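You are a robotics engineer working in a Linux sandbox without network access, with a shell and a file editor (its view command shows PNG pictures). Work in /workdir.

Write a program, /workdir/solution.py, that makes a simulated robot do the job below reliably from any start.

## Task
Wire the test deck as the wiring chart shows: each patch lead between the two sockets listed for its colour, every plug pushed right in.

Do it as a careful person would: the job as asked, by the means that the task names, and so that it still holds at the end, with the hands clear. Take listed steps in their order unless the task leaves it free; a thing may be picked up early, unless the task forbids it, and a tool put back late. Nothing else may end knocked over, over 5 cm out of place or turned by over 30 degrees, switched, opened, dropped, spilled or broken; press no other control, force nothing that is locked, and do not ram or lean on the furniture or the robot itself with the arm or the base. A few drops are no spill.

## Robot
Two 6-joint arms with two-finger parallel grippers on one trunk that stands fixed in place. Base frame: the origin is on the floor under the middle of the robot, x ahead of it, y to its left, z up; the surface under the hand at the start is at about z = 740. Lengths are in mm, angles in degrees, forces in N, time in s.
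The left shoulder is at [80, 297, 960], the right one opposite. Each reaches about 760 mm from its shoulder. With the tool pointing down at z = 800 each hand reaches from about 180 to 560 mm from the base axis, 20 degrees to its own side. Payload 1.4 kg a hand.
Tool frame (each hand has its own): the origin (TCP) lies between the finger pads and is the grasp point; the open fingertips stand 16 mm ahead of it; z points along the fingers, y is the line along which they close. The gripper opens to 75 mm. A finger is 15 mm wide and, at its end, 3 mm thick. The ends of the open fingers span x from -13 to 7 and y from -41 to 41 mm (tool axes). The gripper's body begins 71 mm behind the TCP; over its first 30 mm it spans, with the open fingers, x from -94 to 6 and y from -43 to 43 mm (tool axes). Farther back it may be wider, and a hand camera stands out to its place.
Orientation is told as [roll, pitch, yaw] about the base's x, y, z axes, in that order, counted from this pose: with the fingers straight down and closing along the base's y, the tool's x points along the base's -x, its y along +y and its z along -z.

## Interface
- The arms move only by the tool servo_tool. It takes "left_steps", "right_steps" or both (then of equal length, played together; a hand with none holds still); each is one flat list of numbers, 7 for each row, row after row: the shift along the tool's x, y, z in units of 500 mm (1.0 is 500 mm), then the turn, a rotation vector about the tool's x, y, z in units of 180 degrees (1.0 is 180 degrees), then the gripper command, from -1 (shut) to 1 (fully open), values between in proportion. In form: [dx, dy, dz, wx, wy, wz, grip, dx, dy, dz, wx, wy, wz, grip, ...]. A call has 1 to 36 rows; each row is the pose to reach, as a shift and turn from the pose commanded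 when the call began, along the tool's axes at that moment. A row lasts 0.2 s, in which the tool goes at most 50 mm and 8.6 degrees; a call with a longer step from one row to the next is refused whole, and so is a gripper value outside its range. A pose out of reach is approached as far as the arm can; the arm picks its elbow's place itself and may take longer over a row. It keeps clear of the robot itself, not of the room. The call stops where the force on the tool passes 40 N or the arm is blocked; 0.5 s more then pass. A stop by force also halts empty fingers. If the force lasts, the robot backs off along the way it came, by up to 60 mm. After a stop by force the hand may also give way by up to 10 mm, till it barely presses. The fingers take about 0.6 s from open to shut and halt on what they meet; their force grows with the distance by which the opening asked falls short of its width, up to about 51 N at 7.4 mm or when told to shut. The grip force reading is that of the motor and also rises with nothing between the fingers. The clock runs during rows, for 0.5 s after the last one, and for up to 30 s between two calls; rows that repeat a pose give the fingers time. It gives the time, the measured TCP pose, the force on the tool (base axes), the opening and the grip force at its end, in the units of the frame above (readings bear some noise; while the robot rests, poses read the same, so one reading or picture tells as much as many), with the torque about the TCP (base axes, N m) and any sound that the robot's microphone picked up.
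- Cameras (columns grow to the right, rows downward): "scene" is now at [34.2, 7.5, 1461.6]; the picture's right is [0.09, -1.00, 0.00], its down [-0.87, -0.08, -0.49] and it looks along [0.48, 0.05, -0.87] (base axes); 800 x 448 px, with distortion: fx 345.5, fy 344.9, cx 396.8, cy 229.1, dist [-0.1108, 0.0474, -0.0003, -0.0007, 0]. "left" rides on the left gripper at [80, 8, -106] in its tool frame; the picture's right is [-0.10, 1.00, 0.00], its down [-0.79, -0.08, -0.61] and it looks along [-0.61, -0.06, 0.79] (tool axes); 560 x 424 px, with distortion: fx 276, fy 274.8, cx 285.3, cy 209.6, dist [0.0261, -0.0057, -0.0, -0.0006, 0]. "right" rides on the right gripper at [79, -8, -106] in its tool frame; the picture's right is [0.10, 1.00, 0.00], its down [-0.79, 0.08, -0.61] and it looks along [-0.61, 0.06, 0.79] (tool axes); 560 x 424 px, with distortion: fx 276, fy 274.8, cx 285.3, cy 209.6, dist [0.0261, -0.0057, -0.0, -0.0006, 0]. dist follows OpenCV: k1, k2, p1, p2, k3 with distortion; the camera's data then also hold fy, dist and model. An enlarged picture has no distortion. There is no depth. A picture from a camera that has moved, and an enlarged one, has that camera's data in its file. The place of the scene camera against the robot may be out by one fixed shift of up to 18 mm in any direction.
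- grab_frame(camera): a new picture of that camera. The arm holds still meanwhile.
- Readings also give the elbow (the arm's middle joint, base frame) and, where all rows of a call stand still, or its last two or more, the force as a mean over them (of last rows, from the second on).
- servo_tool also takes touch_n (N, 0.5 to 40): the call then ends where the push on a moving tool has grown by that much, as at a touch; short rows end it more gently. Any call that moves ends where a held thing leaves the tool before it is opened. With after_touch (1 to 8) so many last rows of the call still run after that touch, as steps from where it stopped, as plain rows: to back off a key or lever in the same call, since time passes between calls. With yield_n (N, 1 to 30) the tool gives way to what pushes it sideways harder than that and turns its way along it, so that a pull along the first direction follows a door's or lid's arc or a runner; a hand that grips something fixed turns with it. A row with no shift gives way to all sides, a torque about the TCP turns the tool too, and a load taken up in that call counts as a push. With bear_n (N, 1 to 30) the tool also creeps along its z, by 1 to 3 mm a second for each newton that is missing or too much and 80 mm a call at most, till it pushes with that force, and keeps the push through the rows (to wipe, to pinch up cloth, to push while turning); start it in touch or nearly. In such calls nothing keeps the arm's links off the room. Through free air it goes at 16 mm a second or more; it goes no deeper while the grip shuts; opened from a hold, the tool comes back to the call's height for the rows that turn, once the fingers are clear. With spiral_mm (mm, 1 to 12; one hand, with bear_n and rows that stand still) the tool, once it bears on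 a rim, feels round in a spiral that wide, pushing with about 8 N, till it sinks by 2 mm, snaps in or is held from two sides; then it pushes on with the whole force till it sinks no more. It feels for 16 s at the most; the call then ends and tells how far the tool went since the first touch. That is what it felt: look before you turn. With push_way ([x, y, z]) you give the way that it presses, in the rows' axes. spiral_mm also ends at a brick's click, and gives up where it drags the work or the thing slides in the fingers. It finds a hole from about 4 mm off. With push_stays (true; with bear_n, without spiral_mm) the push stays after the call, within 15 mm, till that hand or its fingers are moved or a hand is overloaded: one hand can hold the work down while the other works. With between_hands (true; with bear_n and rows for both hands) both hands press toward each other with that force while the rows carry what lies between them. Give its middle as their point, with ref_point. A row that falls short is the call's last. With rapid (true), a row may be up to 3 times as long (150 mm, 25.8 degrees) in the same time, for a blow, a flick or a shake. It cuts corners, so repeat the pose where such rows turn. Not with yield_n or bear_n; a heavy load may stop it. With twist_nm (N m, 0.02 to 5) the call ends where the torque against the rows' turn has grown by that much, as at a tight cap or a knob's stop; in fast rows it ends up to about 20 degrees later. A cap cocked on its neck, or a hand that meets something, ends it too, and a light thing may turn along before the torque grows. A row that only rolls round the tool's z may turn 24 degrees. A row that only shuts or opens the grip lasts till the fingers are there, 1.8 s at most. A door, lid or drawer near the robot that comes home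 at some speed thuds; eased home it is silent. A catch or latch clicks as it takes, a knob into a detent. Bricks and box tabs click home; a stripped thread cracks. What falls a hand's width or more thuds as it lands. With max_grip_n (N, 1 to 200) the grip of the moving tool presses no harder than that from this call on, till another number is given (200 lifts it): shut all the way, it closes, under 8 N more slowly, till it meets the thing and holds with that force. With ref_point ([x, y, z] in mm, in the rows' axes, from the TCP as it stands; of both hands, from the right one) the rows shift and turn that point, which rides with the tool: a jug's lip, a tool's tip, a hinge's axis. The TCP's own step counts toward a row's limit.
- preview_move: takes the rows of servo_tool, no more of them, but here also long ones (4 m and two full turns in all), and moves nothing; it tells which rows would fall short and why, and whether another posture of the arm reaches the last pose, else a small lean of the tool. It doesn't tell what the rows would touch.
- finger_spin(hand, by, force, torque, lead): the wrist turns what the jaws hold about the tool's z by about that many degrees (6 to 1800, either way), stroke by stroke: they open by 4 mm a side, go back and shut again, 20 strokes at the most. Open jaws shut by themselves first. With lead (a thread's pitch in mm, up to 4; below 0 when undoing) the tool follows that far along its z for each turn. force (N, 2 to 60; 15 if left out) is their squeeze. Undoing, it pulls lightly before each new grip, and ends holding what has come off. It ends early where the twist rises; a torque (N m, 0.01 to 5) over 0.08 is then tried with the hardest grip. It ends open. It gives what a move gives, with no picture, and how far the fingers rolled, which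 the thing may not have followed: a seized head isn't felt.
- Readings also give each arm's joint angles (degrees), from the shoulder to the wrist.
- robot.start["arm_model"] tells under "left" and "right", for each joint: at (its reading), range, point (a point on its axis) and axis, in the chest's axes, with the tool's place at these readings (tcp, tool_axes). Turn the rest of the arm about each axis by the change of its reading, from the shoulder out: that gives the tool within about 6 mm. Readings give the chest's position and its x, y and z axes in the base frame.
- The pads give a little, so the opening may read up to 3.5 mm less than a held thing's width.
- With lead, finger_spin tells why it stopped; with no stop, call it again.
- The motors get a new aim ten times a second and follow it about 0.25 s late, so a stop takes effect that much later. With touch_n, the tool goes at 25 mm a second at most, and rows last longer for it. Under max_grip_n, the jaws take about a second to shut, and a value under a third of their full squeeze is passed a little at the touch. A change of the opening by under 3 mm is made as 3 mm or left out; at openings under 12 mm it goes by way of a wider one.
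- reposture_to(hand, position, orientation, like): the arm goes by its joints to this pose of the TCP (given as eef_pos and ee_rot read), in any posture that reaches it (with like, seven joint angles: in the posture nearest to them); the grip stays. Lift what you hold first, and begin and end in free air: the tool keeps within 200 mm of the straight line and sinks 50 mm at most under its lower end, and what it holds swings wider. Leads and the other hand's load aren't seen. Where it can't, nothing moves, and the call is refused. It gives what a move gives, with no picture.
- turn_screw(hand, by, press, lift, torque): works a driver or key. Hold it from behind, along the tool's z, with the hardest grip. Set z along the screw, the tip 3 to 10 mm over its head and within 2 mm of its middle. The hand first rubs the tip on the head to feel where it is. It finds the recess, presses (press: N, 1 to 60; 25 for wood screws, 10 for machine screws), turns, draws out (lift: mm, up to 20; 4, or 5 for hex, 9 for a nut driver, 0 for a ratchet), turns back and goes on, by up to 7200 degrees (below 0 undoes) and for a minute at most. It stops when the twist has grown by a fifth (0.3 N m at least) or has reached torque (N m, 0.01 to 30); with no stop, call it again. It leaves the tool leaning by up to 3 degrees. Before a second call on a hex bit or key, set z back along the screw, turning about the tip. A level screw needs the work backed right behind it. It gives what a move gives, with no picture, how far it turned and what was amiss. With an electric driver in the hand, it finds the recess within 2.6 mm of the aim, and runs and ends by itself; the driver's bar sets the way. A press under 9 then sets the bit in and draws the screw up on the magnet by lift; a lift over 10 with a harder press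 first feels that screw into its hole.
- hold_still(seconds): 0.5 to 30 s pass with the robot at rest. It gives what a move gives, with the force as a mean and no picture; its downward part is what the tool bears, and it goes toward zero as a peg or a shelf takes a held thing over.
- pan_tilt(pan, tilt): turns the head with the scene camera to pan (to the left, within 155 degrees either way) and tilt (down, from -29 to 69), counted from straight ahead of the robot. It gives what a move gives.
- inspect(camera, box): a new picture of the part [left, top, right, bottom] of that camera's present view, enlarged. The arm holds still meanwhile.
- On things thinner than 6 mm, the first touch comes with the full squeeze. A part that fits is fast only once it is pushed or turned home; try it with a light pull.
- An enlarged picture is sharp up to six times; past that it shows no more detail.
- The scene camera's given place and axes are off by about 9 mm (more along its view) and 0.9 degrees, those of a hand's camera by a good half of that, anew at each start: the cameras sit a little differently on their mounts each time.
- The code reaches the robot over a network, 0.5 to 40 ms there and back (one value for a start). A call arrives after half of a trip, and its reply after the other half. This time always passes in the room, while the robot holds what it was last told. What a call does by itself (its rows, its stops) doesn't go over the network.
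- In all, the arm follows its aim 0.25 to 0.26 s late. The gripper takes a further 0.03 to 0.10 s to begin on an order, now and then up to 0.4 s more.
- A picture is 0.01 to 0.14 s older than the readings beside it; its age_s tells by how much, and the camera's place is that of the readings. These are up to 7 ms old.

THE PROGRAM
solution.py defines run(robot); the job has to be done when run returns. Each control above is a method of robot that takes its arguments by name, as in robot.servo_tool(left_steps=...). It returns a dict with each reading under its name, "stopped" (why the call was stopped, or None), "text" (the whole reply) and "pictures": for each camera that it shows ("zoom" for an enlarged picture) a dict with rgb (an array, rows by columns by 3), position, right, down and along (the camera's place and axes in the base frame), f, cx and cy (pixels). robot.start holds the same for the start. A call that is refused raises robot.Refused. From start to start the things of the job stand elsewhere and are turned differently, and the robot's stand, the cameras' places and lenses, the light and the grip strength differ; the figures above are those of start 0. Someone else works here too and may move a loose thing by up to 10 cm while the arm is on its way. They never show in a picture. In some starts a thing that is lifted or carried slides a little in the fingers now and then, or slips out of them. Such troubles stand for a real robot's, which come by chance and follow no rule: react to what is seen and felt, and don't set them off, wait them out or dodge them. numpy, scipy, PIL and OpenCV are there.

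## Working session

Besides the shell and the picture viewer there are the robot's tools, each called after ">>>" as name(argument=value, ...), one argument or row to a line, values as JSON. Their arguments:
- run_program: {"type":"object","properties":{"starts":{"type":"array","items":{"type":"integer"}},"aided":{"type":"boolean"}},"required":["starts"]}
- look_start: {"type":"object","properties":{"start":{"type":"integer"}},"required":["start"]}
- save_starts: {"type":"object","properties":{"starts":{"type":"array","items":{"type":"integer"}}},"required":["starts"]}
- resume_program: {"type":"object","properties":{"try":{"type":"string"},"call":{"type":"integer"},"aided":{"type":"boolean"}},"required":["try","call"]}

Start 0 reads:
time_s: 0.0
left_eef_pos: [297.7, 257.1, 974.2]
left_ee_rot: [-0.6, 0.0, -0.1]
left_contact_force: [-1.1, 0.2, 0.2]
left_moment: [-0.01, 0.01, 0.0]
left_opening: 74.9
left_gripper_force: 0.0
left_joint angles: [8.4, 2.8, 0.0, 103.1, 74.1, 89.4, 8.3]
left_elbow: [92.0, 295.1, 1223.9]
right_eef_pos: [270.7, -27.7, 976.2]
right_ee_rot: [0.6, 0.1, 0.3]
right_contact_force: [0.0, 0.6, 0.2]
right_moment: [0.04, -0.01, 0.0]
right_opening: 74.9
right_gripper_force: 0.1
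right_joint angles: [46.7, 22.1, 0.0, 79.0, 78.5, 89.5, 46.5]
right_elbow: [142.0, -213.0, 1205.0]
chest position: [0.1, 0.1, 960.0]
chest axes: [[1.0, 0.0004, 0.0], [-0.0004, 1.0, 0.0], [0.0, 0.0, 1.0]]
head pan, tilt: [5.4, 60.9]
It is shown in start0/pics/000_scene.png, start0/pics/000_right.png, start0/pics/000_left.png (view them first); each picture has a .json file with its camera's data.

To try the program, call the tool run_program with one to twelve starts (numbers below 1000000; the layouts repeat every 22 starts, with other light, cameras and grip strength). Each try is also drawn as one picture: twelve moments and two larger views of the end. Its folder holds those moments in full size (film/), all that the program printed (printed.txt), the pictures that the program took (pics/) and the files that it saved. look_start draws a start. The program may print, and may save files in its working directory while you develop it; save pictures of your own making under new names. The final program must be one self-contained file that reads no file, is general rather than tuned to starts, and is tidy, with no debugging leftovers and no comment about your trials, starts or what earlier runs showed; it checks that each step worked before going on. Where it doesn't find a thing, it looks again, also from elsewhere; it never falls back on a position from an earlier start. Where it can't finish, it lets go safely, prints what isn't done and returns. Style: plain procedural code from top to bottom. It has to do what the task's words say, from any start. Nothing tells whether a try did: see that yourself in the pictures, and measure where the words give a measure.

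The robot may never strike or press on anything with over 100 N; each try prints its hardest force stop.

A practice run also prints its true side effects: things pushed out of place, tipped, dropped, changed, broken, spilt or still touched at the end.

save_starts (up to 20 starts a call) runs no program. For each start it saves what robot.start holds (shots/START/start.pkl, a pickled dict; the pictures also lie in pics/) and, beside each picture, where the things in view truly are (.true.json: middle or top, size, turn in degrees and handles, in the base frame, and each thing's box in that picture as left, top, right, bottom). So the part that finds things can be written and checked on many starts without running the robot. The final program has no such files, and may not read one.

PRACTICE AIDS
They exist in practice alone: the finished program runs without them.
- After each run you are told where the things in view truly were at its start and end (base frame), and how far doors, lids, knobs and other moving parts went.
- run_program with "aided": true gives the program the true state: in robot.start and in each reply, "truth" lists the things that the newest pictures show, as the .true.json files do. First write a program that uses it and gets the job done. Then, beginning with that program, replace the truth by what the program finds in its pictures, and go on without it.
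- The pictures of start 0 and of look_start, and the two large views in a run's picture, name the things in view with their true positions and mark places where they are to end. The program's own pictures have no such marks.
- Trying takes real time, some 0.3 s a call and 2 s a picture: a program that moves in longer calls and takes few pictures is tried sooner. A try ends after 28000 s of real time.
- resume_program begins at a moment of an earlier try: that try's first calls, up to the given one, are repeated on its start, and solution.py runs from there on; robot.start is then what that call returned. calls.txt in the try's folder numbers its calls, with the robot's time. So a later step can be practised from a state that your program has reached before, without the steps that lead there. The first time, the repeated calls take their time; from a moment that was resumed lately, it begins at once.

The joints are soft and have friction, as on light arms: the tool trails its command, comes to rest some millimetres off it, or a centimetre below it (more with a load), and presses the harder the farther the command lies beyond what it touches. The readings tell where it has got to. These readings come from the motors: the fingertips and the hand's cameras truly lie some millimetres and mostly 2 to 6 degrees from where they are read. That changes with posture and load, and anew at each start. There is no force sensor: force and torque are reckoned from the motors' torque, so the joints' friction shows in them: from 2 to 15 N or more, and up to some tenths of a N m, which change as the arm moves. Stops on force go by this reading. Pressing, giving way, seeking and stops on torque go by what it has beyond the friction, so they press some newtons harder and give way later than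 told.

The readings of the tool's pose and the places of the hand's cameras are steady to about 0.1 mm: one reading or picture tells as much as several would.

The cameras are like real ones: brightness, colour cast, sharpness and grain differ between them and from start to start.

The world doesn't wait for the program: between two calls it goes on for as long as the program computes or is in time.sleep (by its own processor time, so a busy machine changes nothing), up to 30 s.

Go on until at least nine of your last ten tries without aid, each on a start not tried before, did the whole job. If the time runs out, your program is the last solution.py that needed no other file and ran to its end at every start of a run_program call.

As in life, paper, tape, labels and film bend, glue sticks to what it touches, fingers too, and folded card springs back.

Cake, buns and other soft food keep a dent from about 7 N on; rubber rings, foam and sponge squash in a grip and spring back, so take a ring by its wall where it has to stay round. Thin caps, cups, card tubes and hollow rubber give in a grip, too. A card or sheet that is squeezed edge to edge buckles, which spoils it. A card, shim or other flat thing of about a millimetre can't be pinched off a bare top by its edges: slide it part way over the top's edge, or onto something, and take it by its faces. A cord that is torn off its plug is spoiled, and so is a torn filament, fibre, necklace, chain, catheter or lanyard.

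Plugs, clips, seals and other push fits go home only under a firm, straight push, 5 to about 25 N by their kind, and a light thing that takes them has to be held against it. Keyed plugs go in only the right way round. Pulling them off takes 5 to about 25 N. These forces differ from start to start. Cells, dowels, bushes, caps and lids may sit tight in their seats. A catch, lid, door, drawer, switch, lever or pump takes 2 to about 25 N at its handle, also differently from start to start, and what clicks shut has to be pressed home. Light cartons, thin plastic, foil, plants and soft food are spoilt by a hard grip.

```bash
cd /workdir; ls -laR . | head -50; cat start0/pics/*.json; nproc; free -g; python3 -c "import cv2, scipy, numpy; print(cv2.__version__, scipy.__version__, numpy.__version__)"
```

```text
.:
total 16
drwxr-xr-x  4 agent agent 4096 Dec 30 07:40 .
drwxr-xr-x 22 root  root  4096 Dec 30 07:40 ..
drwxr-xr-x  2 agent agent 4096 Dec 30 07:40 pics
drwxr-xr-x  3 agent agent 4096 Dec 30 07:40 start0

./pics:
total 8
drwxr-xr-x 2 agent agent 4096 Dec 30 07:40 .
drwxr-xr-x 4 agent agent 4096 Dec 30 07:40 ..

./start0:
total 12
drwxr-xr-x 3 agent agent 4096 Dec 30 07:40 .
drwxr-xr-x 4 agent agent 4096 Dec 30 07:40 ..
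drwxr-xr-x 2 agent agent 4096 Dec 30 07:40 pics

./start0/pics:
total 1160
drwxr-xr-x 2 agent agent   4096 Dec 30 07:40 .
drwxr-xr-x 3 agent agent   4096 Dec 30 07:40 ..
-rw-r--r-- 1 agent agent    272 Jan  1  1970 000_left.json
-rw-r--r-- 1 agent agent 322291 Jan  1  1970 000_left.png
-rw-r--r-- 1 agent agent    272 Jan  1  1970 000_right.json
-rw-r--r-- 1 agent agent 341003 Jan  1  1970 000_right.png
-rw-r--r-- 1 agent agent    273 Jan  1  1970 000_scene.json
-rw-r--r-- 1 agent agent 496932 Jan  1  1970 000_scene.png
{"position": [218.1, 264.9, 1079.9], "right": [0.0987, 0.995, -0.0096], "down": [0.7868, -0.0722, 0.613], "along": [0.6093, -0.068, -0.7901], "f": 276.0, "cx": 285.3, "cy": 209.6, "fy": 274.8, "dist": [0.0261, -0.0057, -0.0, -0.0006, 0], "model": "radial", "age_s": 0.081}{"position": [191.1, -36.5, 1082.8], "right": [-0.1021, 0.9947, 0.0113], "down": [0.7876, 0.0739, 0.6117], "along": [0.6077, 0.0713, -0.791], "f": 276.0, "cx": 285.3, "cy": 209.6, "fy": 274.8, "dist": [0.0261, -0.0057, -0.0, -0.0006, 0], "model": "radial", "age_s": 0.071}{"position": [34.2, 7.5, 1461.6], "right": [0.0936, -0.9956, 0.0], "down": [-0.8699, -0.0818, -0.4863], "along": [0.4842, 0.0455, -0.8738], "f": 345.5, "cx": 396.8, "cy": 229.1, "fy": 344.9, "dist": [-0.1108, 0.0474, -0.0003, -0.0007, 0], "model": "radial", "age_s": 0.095}2
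               total        used        free      shared  buff/cache   available
Mem:               3           0           3           0           0           3
Swap:              0           0           0
4.12.0 1.16.1 2.3.5
```

View /workdir/start0/pics/000_scene.png

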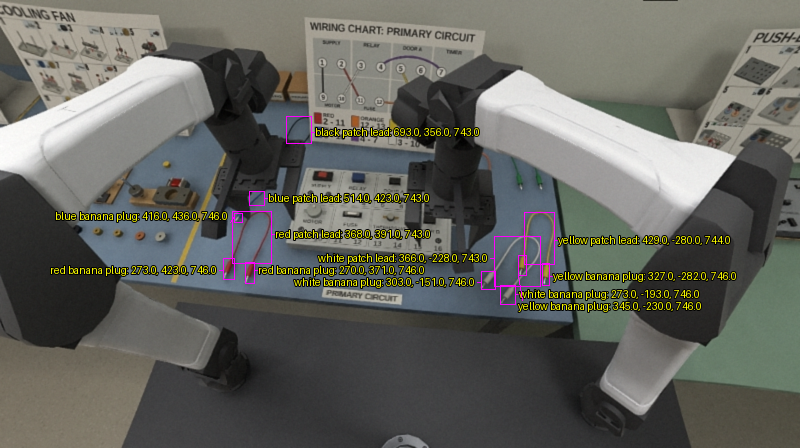

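View /workdir/start0/pics/000_right.png

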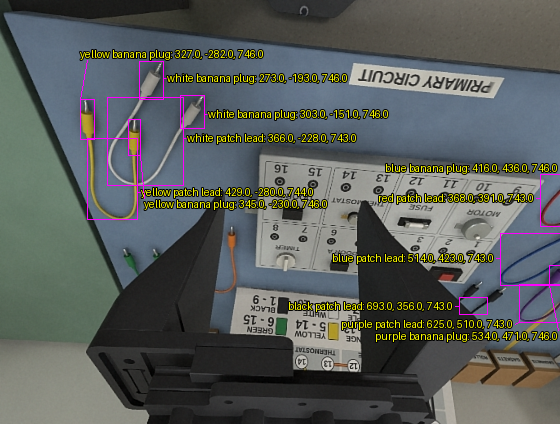

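View /workdir/start0/pics/000_left.png

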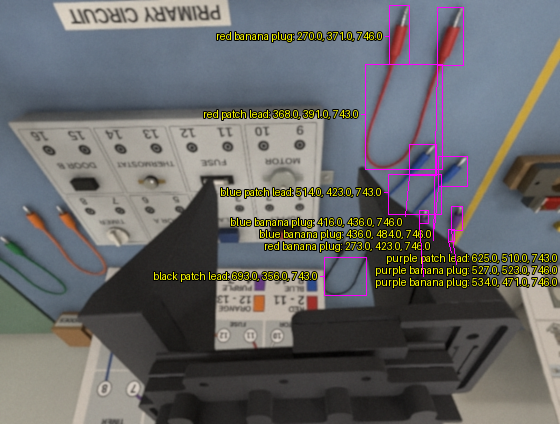

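>>> save_starts(
  starts=[0,1,2,3,4,5,6,7,8,9,10],
)

```text
shots/0: start.pkl, pics/000_scene.true.json, pics/000_right.true.json, pics/000_left.true.json
shots/1: start.pkl, pics/000_scene.true.json, pics/000_right.true.json, pics/000_left.true.json
shots/2: start.pkl, pics/000_scene.true.json, pics/000_right.true.json, pics/000_left.true.json
shots/3: start.pkl, pics/000_scene.true.json, pics/000_right.true.json, pics/000_left.true.json
shots/4: start.pkl, pics/000_scene.true.json, pics/000_right.true.json, pics/000_left.true.json
shots/5: start.pkl, pics/000_scene.true.json, pics/000_right.true.json, pics/000_left.true.json
shots/6: start.pkl, pics/000_scene.true.json, pics/000_right.true.json, pics/000_left.true.json
shots/7: start.pkl, pics/000_scene.true.json, pics/000_right.true.json, pics/000_left.true.json
shots/8: start.pkl, pics/000_scene.true.json, pics/000_right.true.json, pics/000_left.true.json
shots/9: start.pkl, pics/000_scene.true.json, pics/000_right.true.json, pics/000_left.true.json
shots/10: start.pkl, pics/000_scene.true.json, pics/000_right.true.json, pics/000_left.true.json
```

>>> look_start(
  start=1,
)

```text
time_s: 0.0
left_eef_pos: [342.6, 196.8, 975.5]
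left_ee_rot: [0.3, -0.2, -0.1]
left_contact_force: [0.3, 0.0, 0.3]
left_moment: [0.0, 0.04, 0.01]
left_opening: 75.1
left_gripper_force: 0.1
left_joint angles: [17.7, 15.4, 0.0, 88.1, 76.4, 90.3, 17.6]
left_elbow: [146.0, 273.0, 1215.0]
right_eef_pos: [318.1, -102.7, 975.3]
right_ee_rot: [-0.1, -0.4, 0.3]
right_contact_force: [-1.0, -0.3, -0.2]
right_moment: [0.04, 0.01, 0.04]
right_opening: 75.1
right_gripper_force: 0.1
right_joint angles: [33.3, 19.4, 0.0, 82.8, 77.5, 90.4, 33.0]
right_elbow: [150.1, -240.9, 1208.8]
chest position: [-0.2, 0.1, 960.0]
chest axes: [[1.0, 0.0004, 0.0], [-0.0004, 1.0, 0.0], [0.0, 0.0, 1.0]]
head pan, tilt: [8.9, 60.3]
pictures: runs/002_start1/pics/000_scene.png, runs/002_start1/pics/000_right.png, runs/002_start1/pics/000_left.png
```

```bash
cd /workdir; ls -R shots/0 runs; cat shots/0/pics/000_scene.true.json; echo; python3 -c "
import pickle
s=pickle.load(open('shots/0/start.pkl','rb'))
for k,v in s.items():
    if k=='pictures':
        for c,p in v.items(): print(c,{a:(b if a!='rgb' else b.shape) for a,b in p.items()})
    else: print(k,':',v)
"
```

```text
runs:
002_start1

runs/002_start1:
pics

runs/002_start1/pics:
000_left.json
000_left.png
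000_right.json
000_right.png
000_scene.json
000_scene.png

shots/0:
pics
start.pkl

shots/0/pics:
000_left.json
000_left.png
000_left.true.json
000_right.json
000_right.png
000_right.true.json
000_scene.json
000_scene.png
000_scene.true.json
{"time_s": 0.0, "things": [{"name": "blue patch lead", "centre": [514.0, 423.0, 743.0], "corners": [[437.0, 427.0, 746.0], [556.0, 384.0, 742.0], [571.0, 419.0, 742.0], [457.0, 475.0, 746.0]], "top_z": 746.0, "box": [249, 191, 264, 205]}, {"name": "blue banana plug", "centre": [436.0, 484.0, 746.0], "size": [12.0, 12.0, 50.0], "yaw": -113.0, "tilt": 90, "foot_top_z": [740.0, 752.0]}, {"name": "blue banana plug", "centre": [416.0, 436.0, 746.0], "size": [12.0, 12.0, 50.0], "yaw": -113.0, "tilt": 90, "foot_top_z": [740.0, 752.0], "box": [234, 213, 242, 222]}, {"name": "red patch lead", "centre": [368.0, 391.0, 743.0], "corners": [[293.0, 370.0, 746.0], [420.0, 368.0, 742.0], [422.0, 406.0, 742.0], [296.0, 421.0, 746.0]], "top_z": 746.0, "box": [232, 211, 271, 263]}, {"name": "red banana plug", "centre": [273.0, 423.0, 746.0], "size": [12.0, 12.0, 50.0], "yaw": -94.0, "tilt": 90, "foot_top_z": [740.0, 752.0], "box": [223, 258, 234, 279]}, {"name": "red banana plug", "centre": [270.0, 371.0, 746.0], "size": [12.0, 12.0, 50.0], "yaw": -94.0, "tilt": 90, "foot_top_z": [740.0, 752.0], "box": [245, 262, 254, 283]}, {"name": "white patch lead", "centre": [366.0, -228.0, 743.0], "corners": [[292.0, -207.0, 746.0], [398.0, -275.0, 742.0], [420.0, -244.0, 742.0], [322.0, -165.0, 746.0]], "top_z": 746.0, "box": [494, 236, 540, 286]}, {"name": "white banana plug", "centre": [303.0, -151.0, 746.0], "size": [12.0, 12.0, 50.0], "yaw": -126.0, "tilt": 90, "foot_top_z": [740.0, 752.0], "box": [481, 271, 495, 289]}, {"name": "white banana plug", "centre":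 [273.0, -193.0, 746.0], "size": [12.0, 12.0, 50.0], "yaw": -126.0, "tilt": 90, "foot_top_z": [740.0, 752.0], "box": [500, 285, 515, 304]}, {"name": "yellow patch lead", "centre": [429.0, -280.0, 744.0], "corners": [[350.0, -287.0, 746.0], [474.0, -313.0, 742.0], [486.0, -276.0, 745.0], [367.0, -236.0, 746.0]], "top_z": 746.0, "box": [524, 212, 554, 264]}, {"name": "yellow banana plug", "centre": [345.0, -230.0, 746.0], "size": [12.0, 12.0, 50.0], "yaw": -105.0, "tilt": 90, "foot_top_z": [739.0, 753.0], "box": [518, 255, 526, 275]}, {"name": "yellow banana plug", "centre": [327.0, -282.0, 746.0], "size": [12.0, 12.0, 50.0], "yaw": -104.0, "tilt": 90, "foot_top_z": [739.0, 753.0], "box": [542, 263, 549, 285]}, {"name": "purple patch lead", "centre": [625.0, 510.0, 743.0], "corners": [[550.0, 526.0, 746.0], [557.0, 474.0, 746.0], [681.0, 498.0, 742.0], [676.0, 536.0, 742.0]], "top_z": 746.0}, {"name": "purple banana plug", "centre": [527.0, 523.0, 746.0], "size": [12.0, 12.0, 50.0], "yaw": -82.0, "tilt": 90, "foot_top_z": [740.0, 752.0]}, {"name": "purple banana plug", "centre": [534.0, 471.0, 746.0], "size": [12.0, 12.0, 50.0], "yaw": -82.0, "tilt": 90, "foot_top_z": [740.0, 752.0]}, {"name": "black patch lead", "centre": [693.0, 356.0, 743.0], "corners": [[617.0, 343.0, 746.0], [742.0, 327.0, 742.0], [749.0, 365.0, 742.0], [626.0, 394.0, 746.0]], "top_z": 746.0, "box": [286, 116, 311, 143]}]}
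stopped : None
text : time_s: 0.0
left_eef_pos: [297.7, 257.1, 974.2]
left_ee_rot: [-0.6, 0.0, -0.1]
left_contact_force: [-1.1, 0.2, 0.2]
left_moment: [-0.01, 0.01, 0.0]
left_opening: 74.9
left_gripper_force: 0.0
left_joint angles: [8.4, 2.8, 0.0, 103.1, 74.1, 89.4, 8.3]
left_elbow: [92.0, 295.1, 1223.9]
right_eef_pos: [270.7, -27.7, 976.2]
right_ee_rot: [0.6, 0.1, 0.3]
right_contact_force: [0.0, 0.6, 0.2]
right_moment: [0.04, -0.01, 0.0]
right_opening: 74.9
right_gripper_force: 0.1
right_joint angles: [46.7, 22.1, 0.0, 79.0, 78.5, 89.5, 46.5]
right_elbow: [142.0, -213.0, 1205.0]
chest position: [0.1, 0.1, 960.0]
chest axes: [[1.0, 0.0004, 0.0], [-0.0004, 1.0, 0.0], [0.0, 0.0, 1.0]]
head pan, tilt: [5.4, 60.9]
time_s : 0.0
left_eef_pos : [297.7, 257.1, 974.2]
left_ee_rot : [-0.6, 0.0, -0.1]
left_contact_force : [-1.1, 0.2, 0.2]
left_moment : [-0.01, 0.01, 0.0]
left_opening : 74.9
left_gripper_force : 0.0
left_joint angles : [8.4, 2.8, 0.0, 103.1, 74.1, 89.4, 8.3]
left_elbow : [92.0, 295.1, 1223.9]
right_eef_pos : [270.7, -27.7, 976.2]
right_ee_rot : [0.6, 0.1, 0.3]
right_contact_force : [0.0, 0.6, 0.2]
right_moment : [0.04, -0.01, 0.0]
right_opening : 74.9
right_gripper_force : 0.1
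right_joint angles : [46.7, 22.1, 0.0, 79.0, 78.5, 89.5, 46.5]
right_elbow : [142.0, -213.0, 1205.0]
chest position : [0.1, 0.1, 960.0]
chest axes : [[1.0, 0.0004, 0.0], [-0.0004, 1.0, 0.0], [0.0, 0.0, 1.0]]
head pan, tilt : [5.4, 60.9]
scene {'position': array([  34.2,    7.5, 1461.6]), 'right': array([ 0.0936, -0.9956,  0.    ]), 'down': array([-0.8699, -0.0818, -0.4863]), 'along': array([ 0.4842,  0.0455, -0.8738]), 'f': 345.5, 'cx': 396.8, 'cy': 229.1, 'fy': 344.9, 'dist': array([-0.1108,  0.0474, -0.0003, -0.0007,  0.    ]), 'model': 'radial', 'age_s': 0.095, 'rgb': (448, 800, 3)}
right {'position': array([ 191.1,  -36.5, 1082.8]), 'right': array([-0.1021,  0.9947,  0.0113]), 'down': array([0.7876, 0.0739, 0.6117]), 'along': array([ 0.6077,  0.0713, -0.791 ]), 'f': 276.0, 'cx': 285.3, 'cy': 209.6, 'fy': 274.8, 'dist': array([ 0.0261, -0.0057, -0.    , -0.0006,  0.    ]), 'model': 'radial', 'age_s': 0.071, 'rgb': (424, 560, 3)}
left {'position': array([ 218.1,  264.9, 1079.9]), 'right': array([ 0.0987,  0.995 , -0.0096]), 'down': array([ 0.7868, -0.0722,  0.613 ]), 'along': array([ 0.6093, -0.068 , -0.7901]), 'f': 276.0, 'cx': 285.3, 'cy': 209.6, 'fy': 274.8, 'dist': array([ 0.0261, -0.0057, -0.    , -0.0006,  0.    ]), 'model': 'radial', 'age_s': 0.081, 'rgb': (424, 560, 3)}
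arm_model : {'left': {'at': [8.39, 2.79, 0.0, 103.06, 74.09, 89.45, 8.28], 'range': [[-148.0, 173.0], [-88.0, 118.0], [0.0, 0.0], [2.0, 175.0], [-88.0, 88.0], [2.0, 178.0], [-118.0, 118.0]], 'point': [[60.0, 300.0, -40.9], [79.8, 297.1, 0.0], [79.8, 297.1, 0.0], [92.5, 295.2, 263.7], [341.9, 258.4, 254.5], [381.0, 252.7, 180.5], [341.9, 258.1, 145.2]], 'axis': [[0.0, 0.0, -1.0], [0.1459, 0.9893, 0.0], [0.0, 0.0, 0.0], [0.1459, 0.9893, 0.0], [0.1459, 0.9893, 0.0], [0.9893, -0.1459, 0.0011], [0.0004, 0.0097, 1.0]], 'slides': [False, False, False, False, False, False, False], 'tcp': [297.9, 256.9, 14.2], 'tool_axes': [[-1.0, 0.0019, 0.0003], [0.0019, 1.0, -0.0097], [-0.0004, -0.0097, -1.0]]}, 'right': {'at': [46.7, 22.07, 0.0, 79.01, 78.53, 89.48, 46.46], 'range': [[-148.0, 173.0], [-88.0, 118.0], [0.0, 0.0], [2.0, 175.0], [-88.0, 88.0], [2.0, 178.0], [-118.0, 118.0]], 'point': [[60.0, -300.0, -40.9], [73.7, -285.4, 0.0], [73.7, -285.4, 0.0], [141.7, -213.2, 244.6], [314.6, -29.9, 256.4], [342.0, -0.8, 182.7], [314.9, -29.1, 147.1]], 'axis': [[0.0, 0.0, 1.0], [-0.7277, 0.6859, 0.0], [0.0, 0.0, 0.0], [-0.7277, 0.6859, 0.0], [-0.7277, 0.6859, 0.0], [-0.6859, -0.7277, -0.0068], [-0.0019, 0.0112, -0.9999]], 'slides': [False, False, False, False, False, False, False], 'tcp': [270.6, -27.8, 16.2], 'tool_axes': [[-1.0, -0.0042, 0.0019], [-0.0042, 0.9999, 0.0112], [-0.0019, 0.0112, -0.9999]]}}
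```

View /workdir/runs/002_start1/pics/000_scene.png

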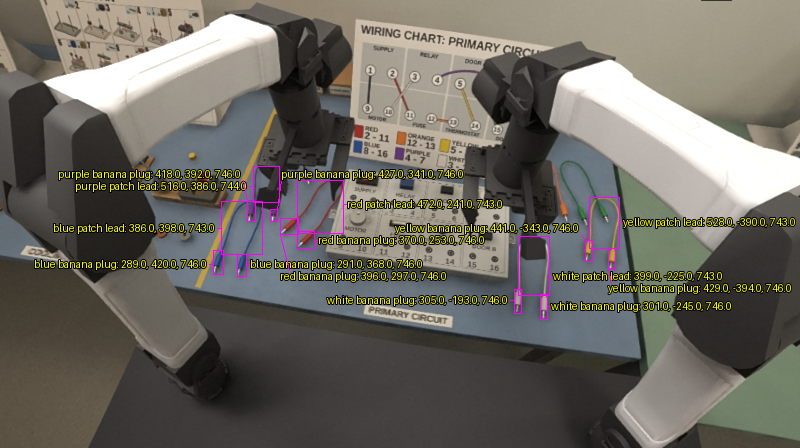

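>>> save_starts(
  starts=[11,12,13,14,15,16,17,18,19,20,21],
)

```text
shots/11: start.pkl, pics/000_scene.true.json, pics/000_right.true.json, pics/000_left.true.json
shots/12: start.pkl, pics/000_scene.true.json, pics/000_right.true.json, pics/000_left.true.json
shots/13: start.pkl, pics/000_scene.true.json, pics/000_right.true.json, pics/000_left.true.json
shots/14: start.pkl, pics/000_scene.true.json, pics/000_right.true.json, pics/000_left.true.json
shots/15: start.pkl, pics/000_scene.true.json, pics/000_right.true.json, pics/000_left.true.json
shots/16: start.pkl, pics/000_scene.true.json, pics/000_right.true.json, pics/000_left.true.json
shots/17: start.pkl, pics/000_scene.true.json, pics/000_right.true.json, pics/000_left.true.json
shots/18: start.pkl, pics/000_scene.true.json, pics/000_right.true.json, pics/000_left.true.json
shots/19: start.pkl, pics/000_scene.true.json, pics/000_right.true.json, pics/000_left.true.json
shots/20: start.pkl, pics/000_scene.true.json, pics/000_right.true.json, pics/000_left.true.json
shots/21: start.pkl, pics/000_scene.true.json, pics/000_right.true.json, pics/000_left.true.json
```

```bash
cd /workdir; mkdir -p dev; cat > dev/montage.py <<'E'
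import pickle, numpy as np, cv2, sys
for part,rng in enumerate([range(0,6),range(6,12),range(12,18),range(18,22)]):
    ims=[]
    for i in rng:
        s=pickle.load(open(f'shots/{i}/start.pkl','rb'))
        im=s['pictures']['scene']['rgb'][:,:,::-1].copy()
        cv2.putText(im,str(i),(10,430),0,1,(0,255,255),2)
        ims.append(im)
    rows=[np.hstack(ims[i:i+2]) for i in range(0,len(ims),2)]
    cv2.imwrite(f'dev/m{part}.png',np.vstack(rows))
E
python3 dev/montage.py
```

```text
(no output)
```

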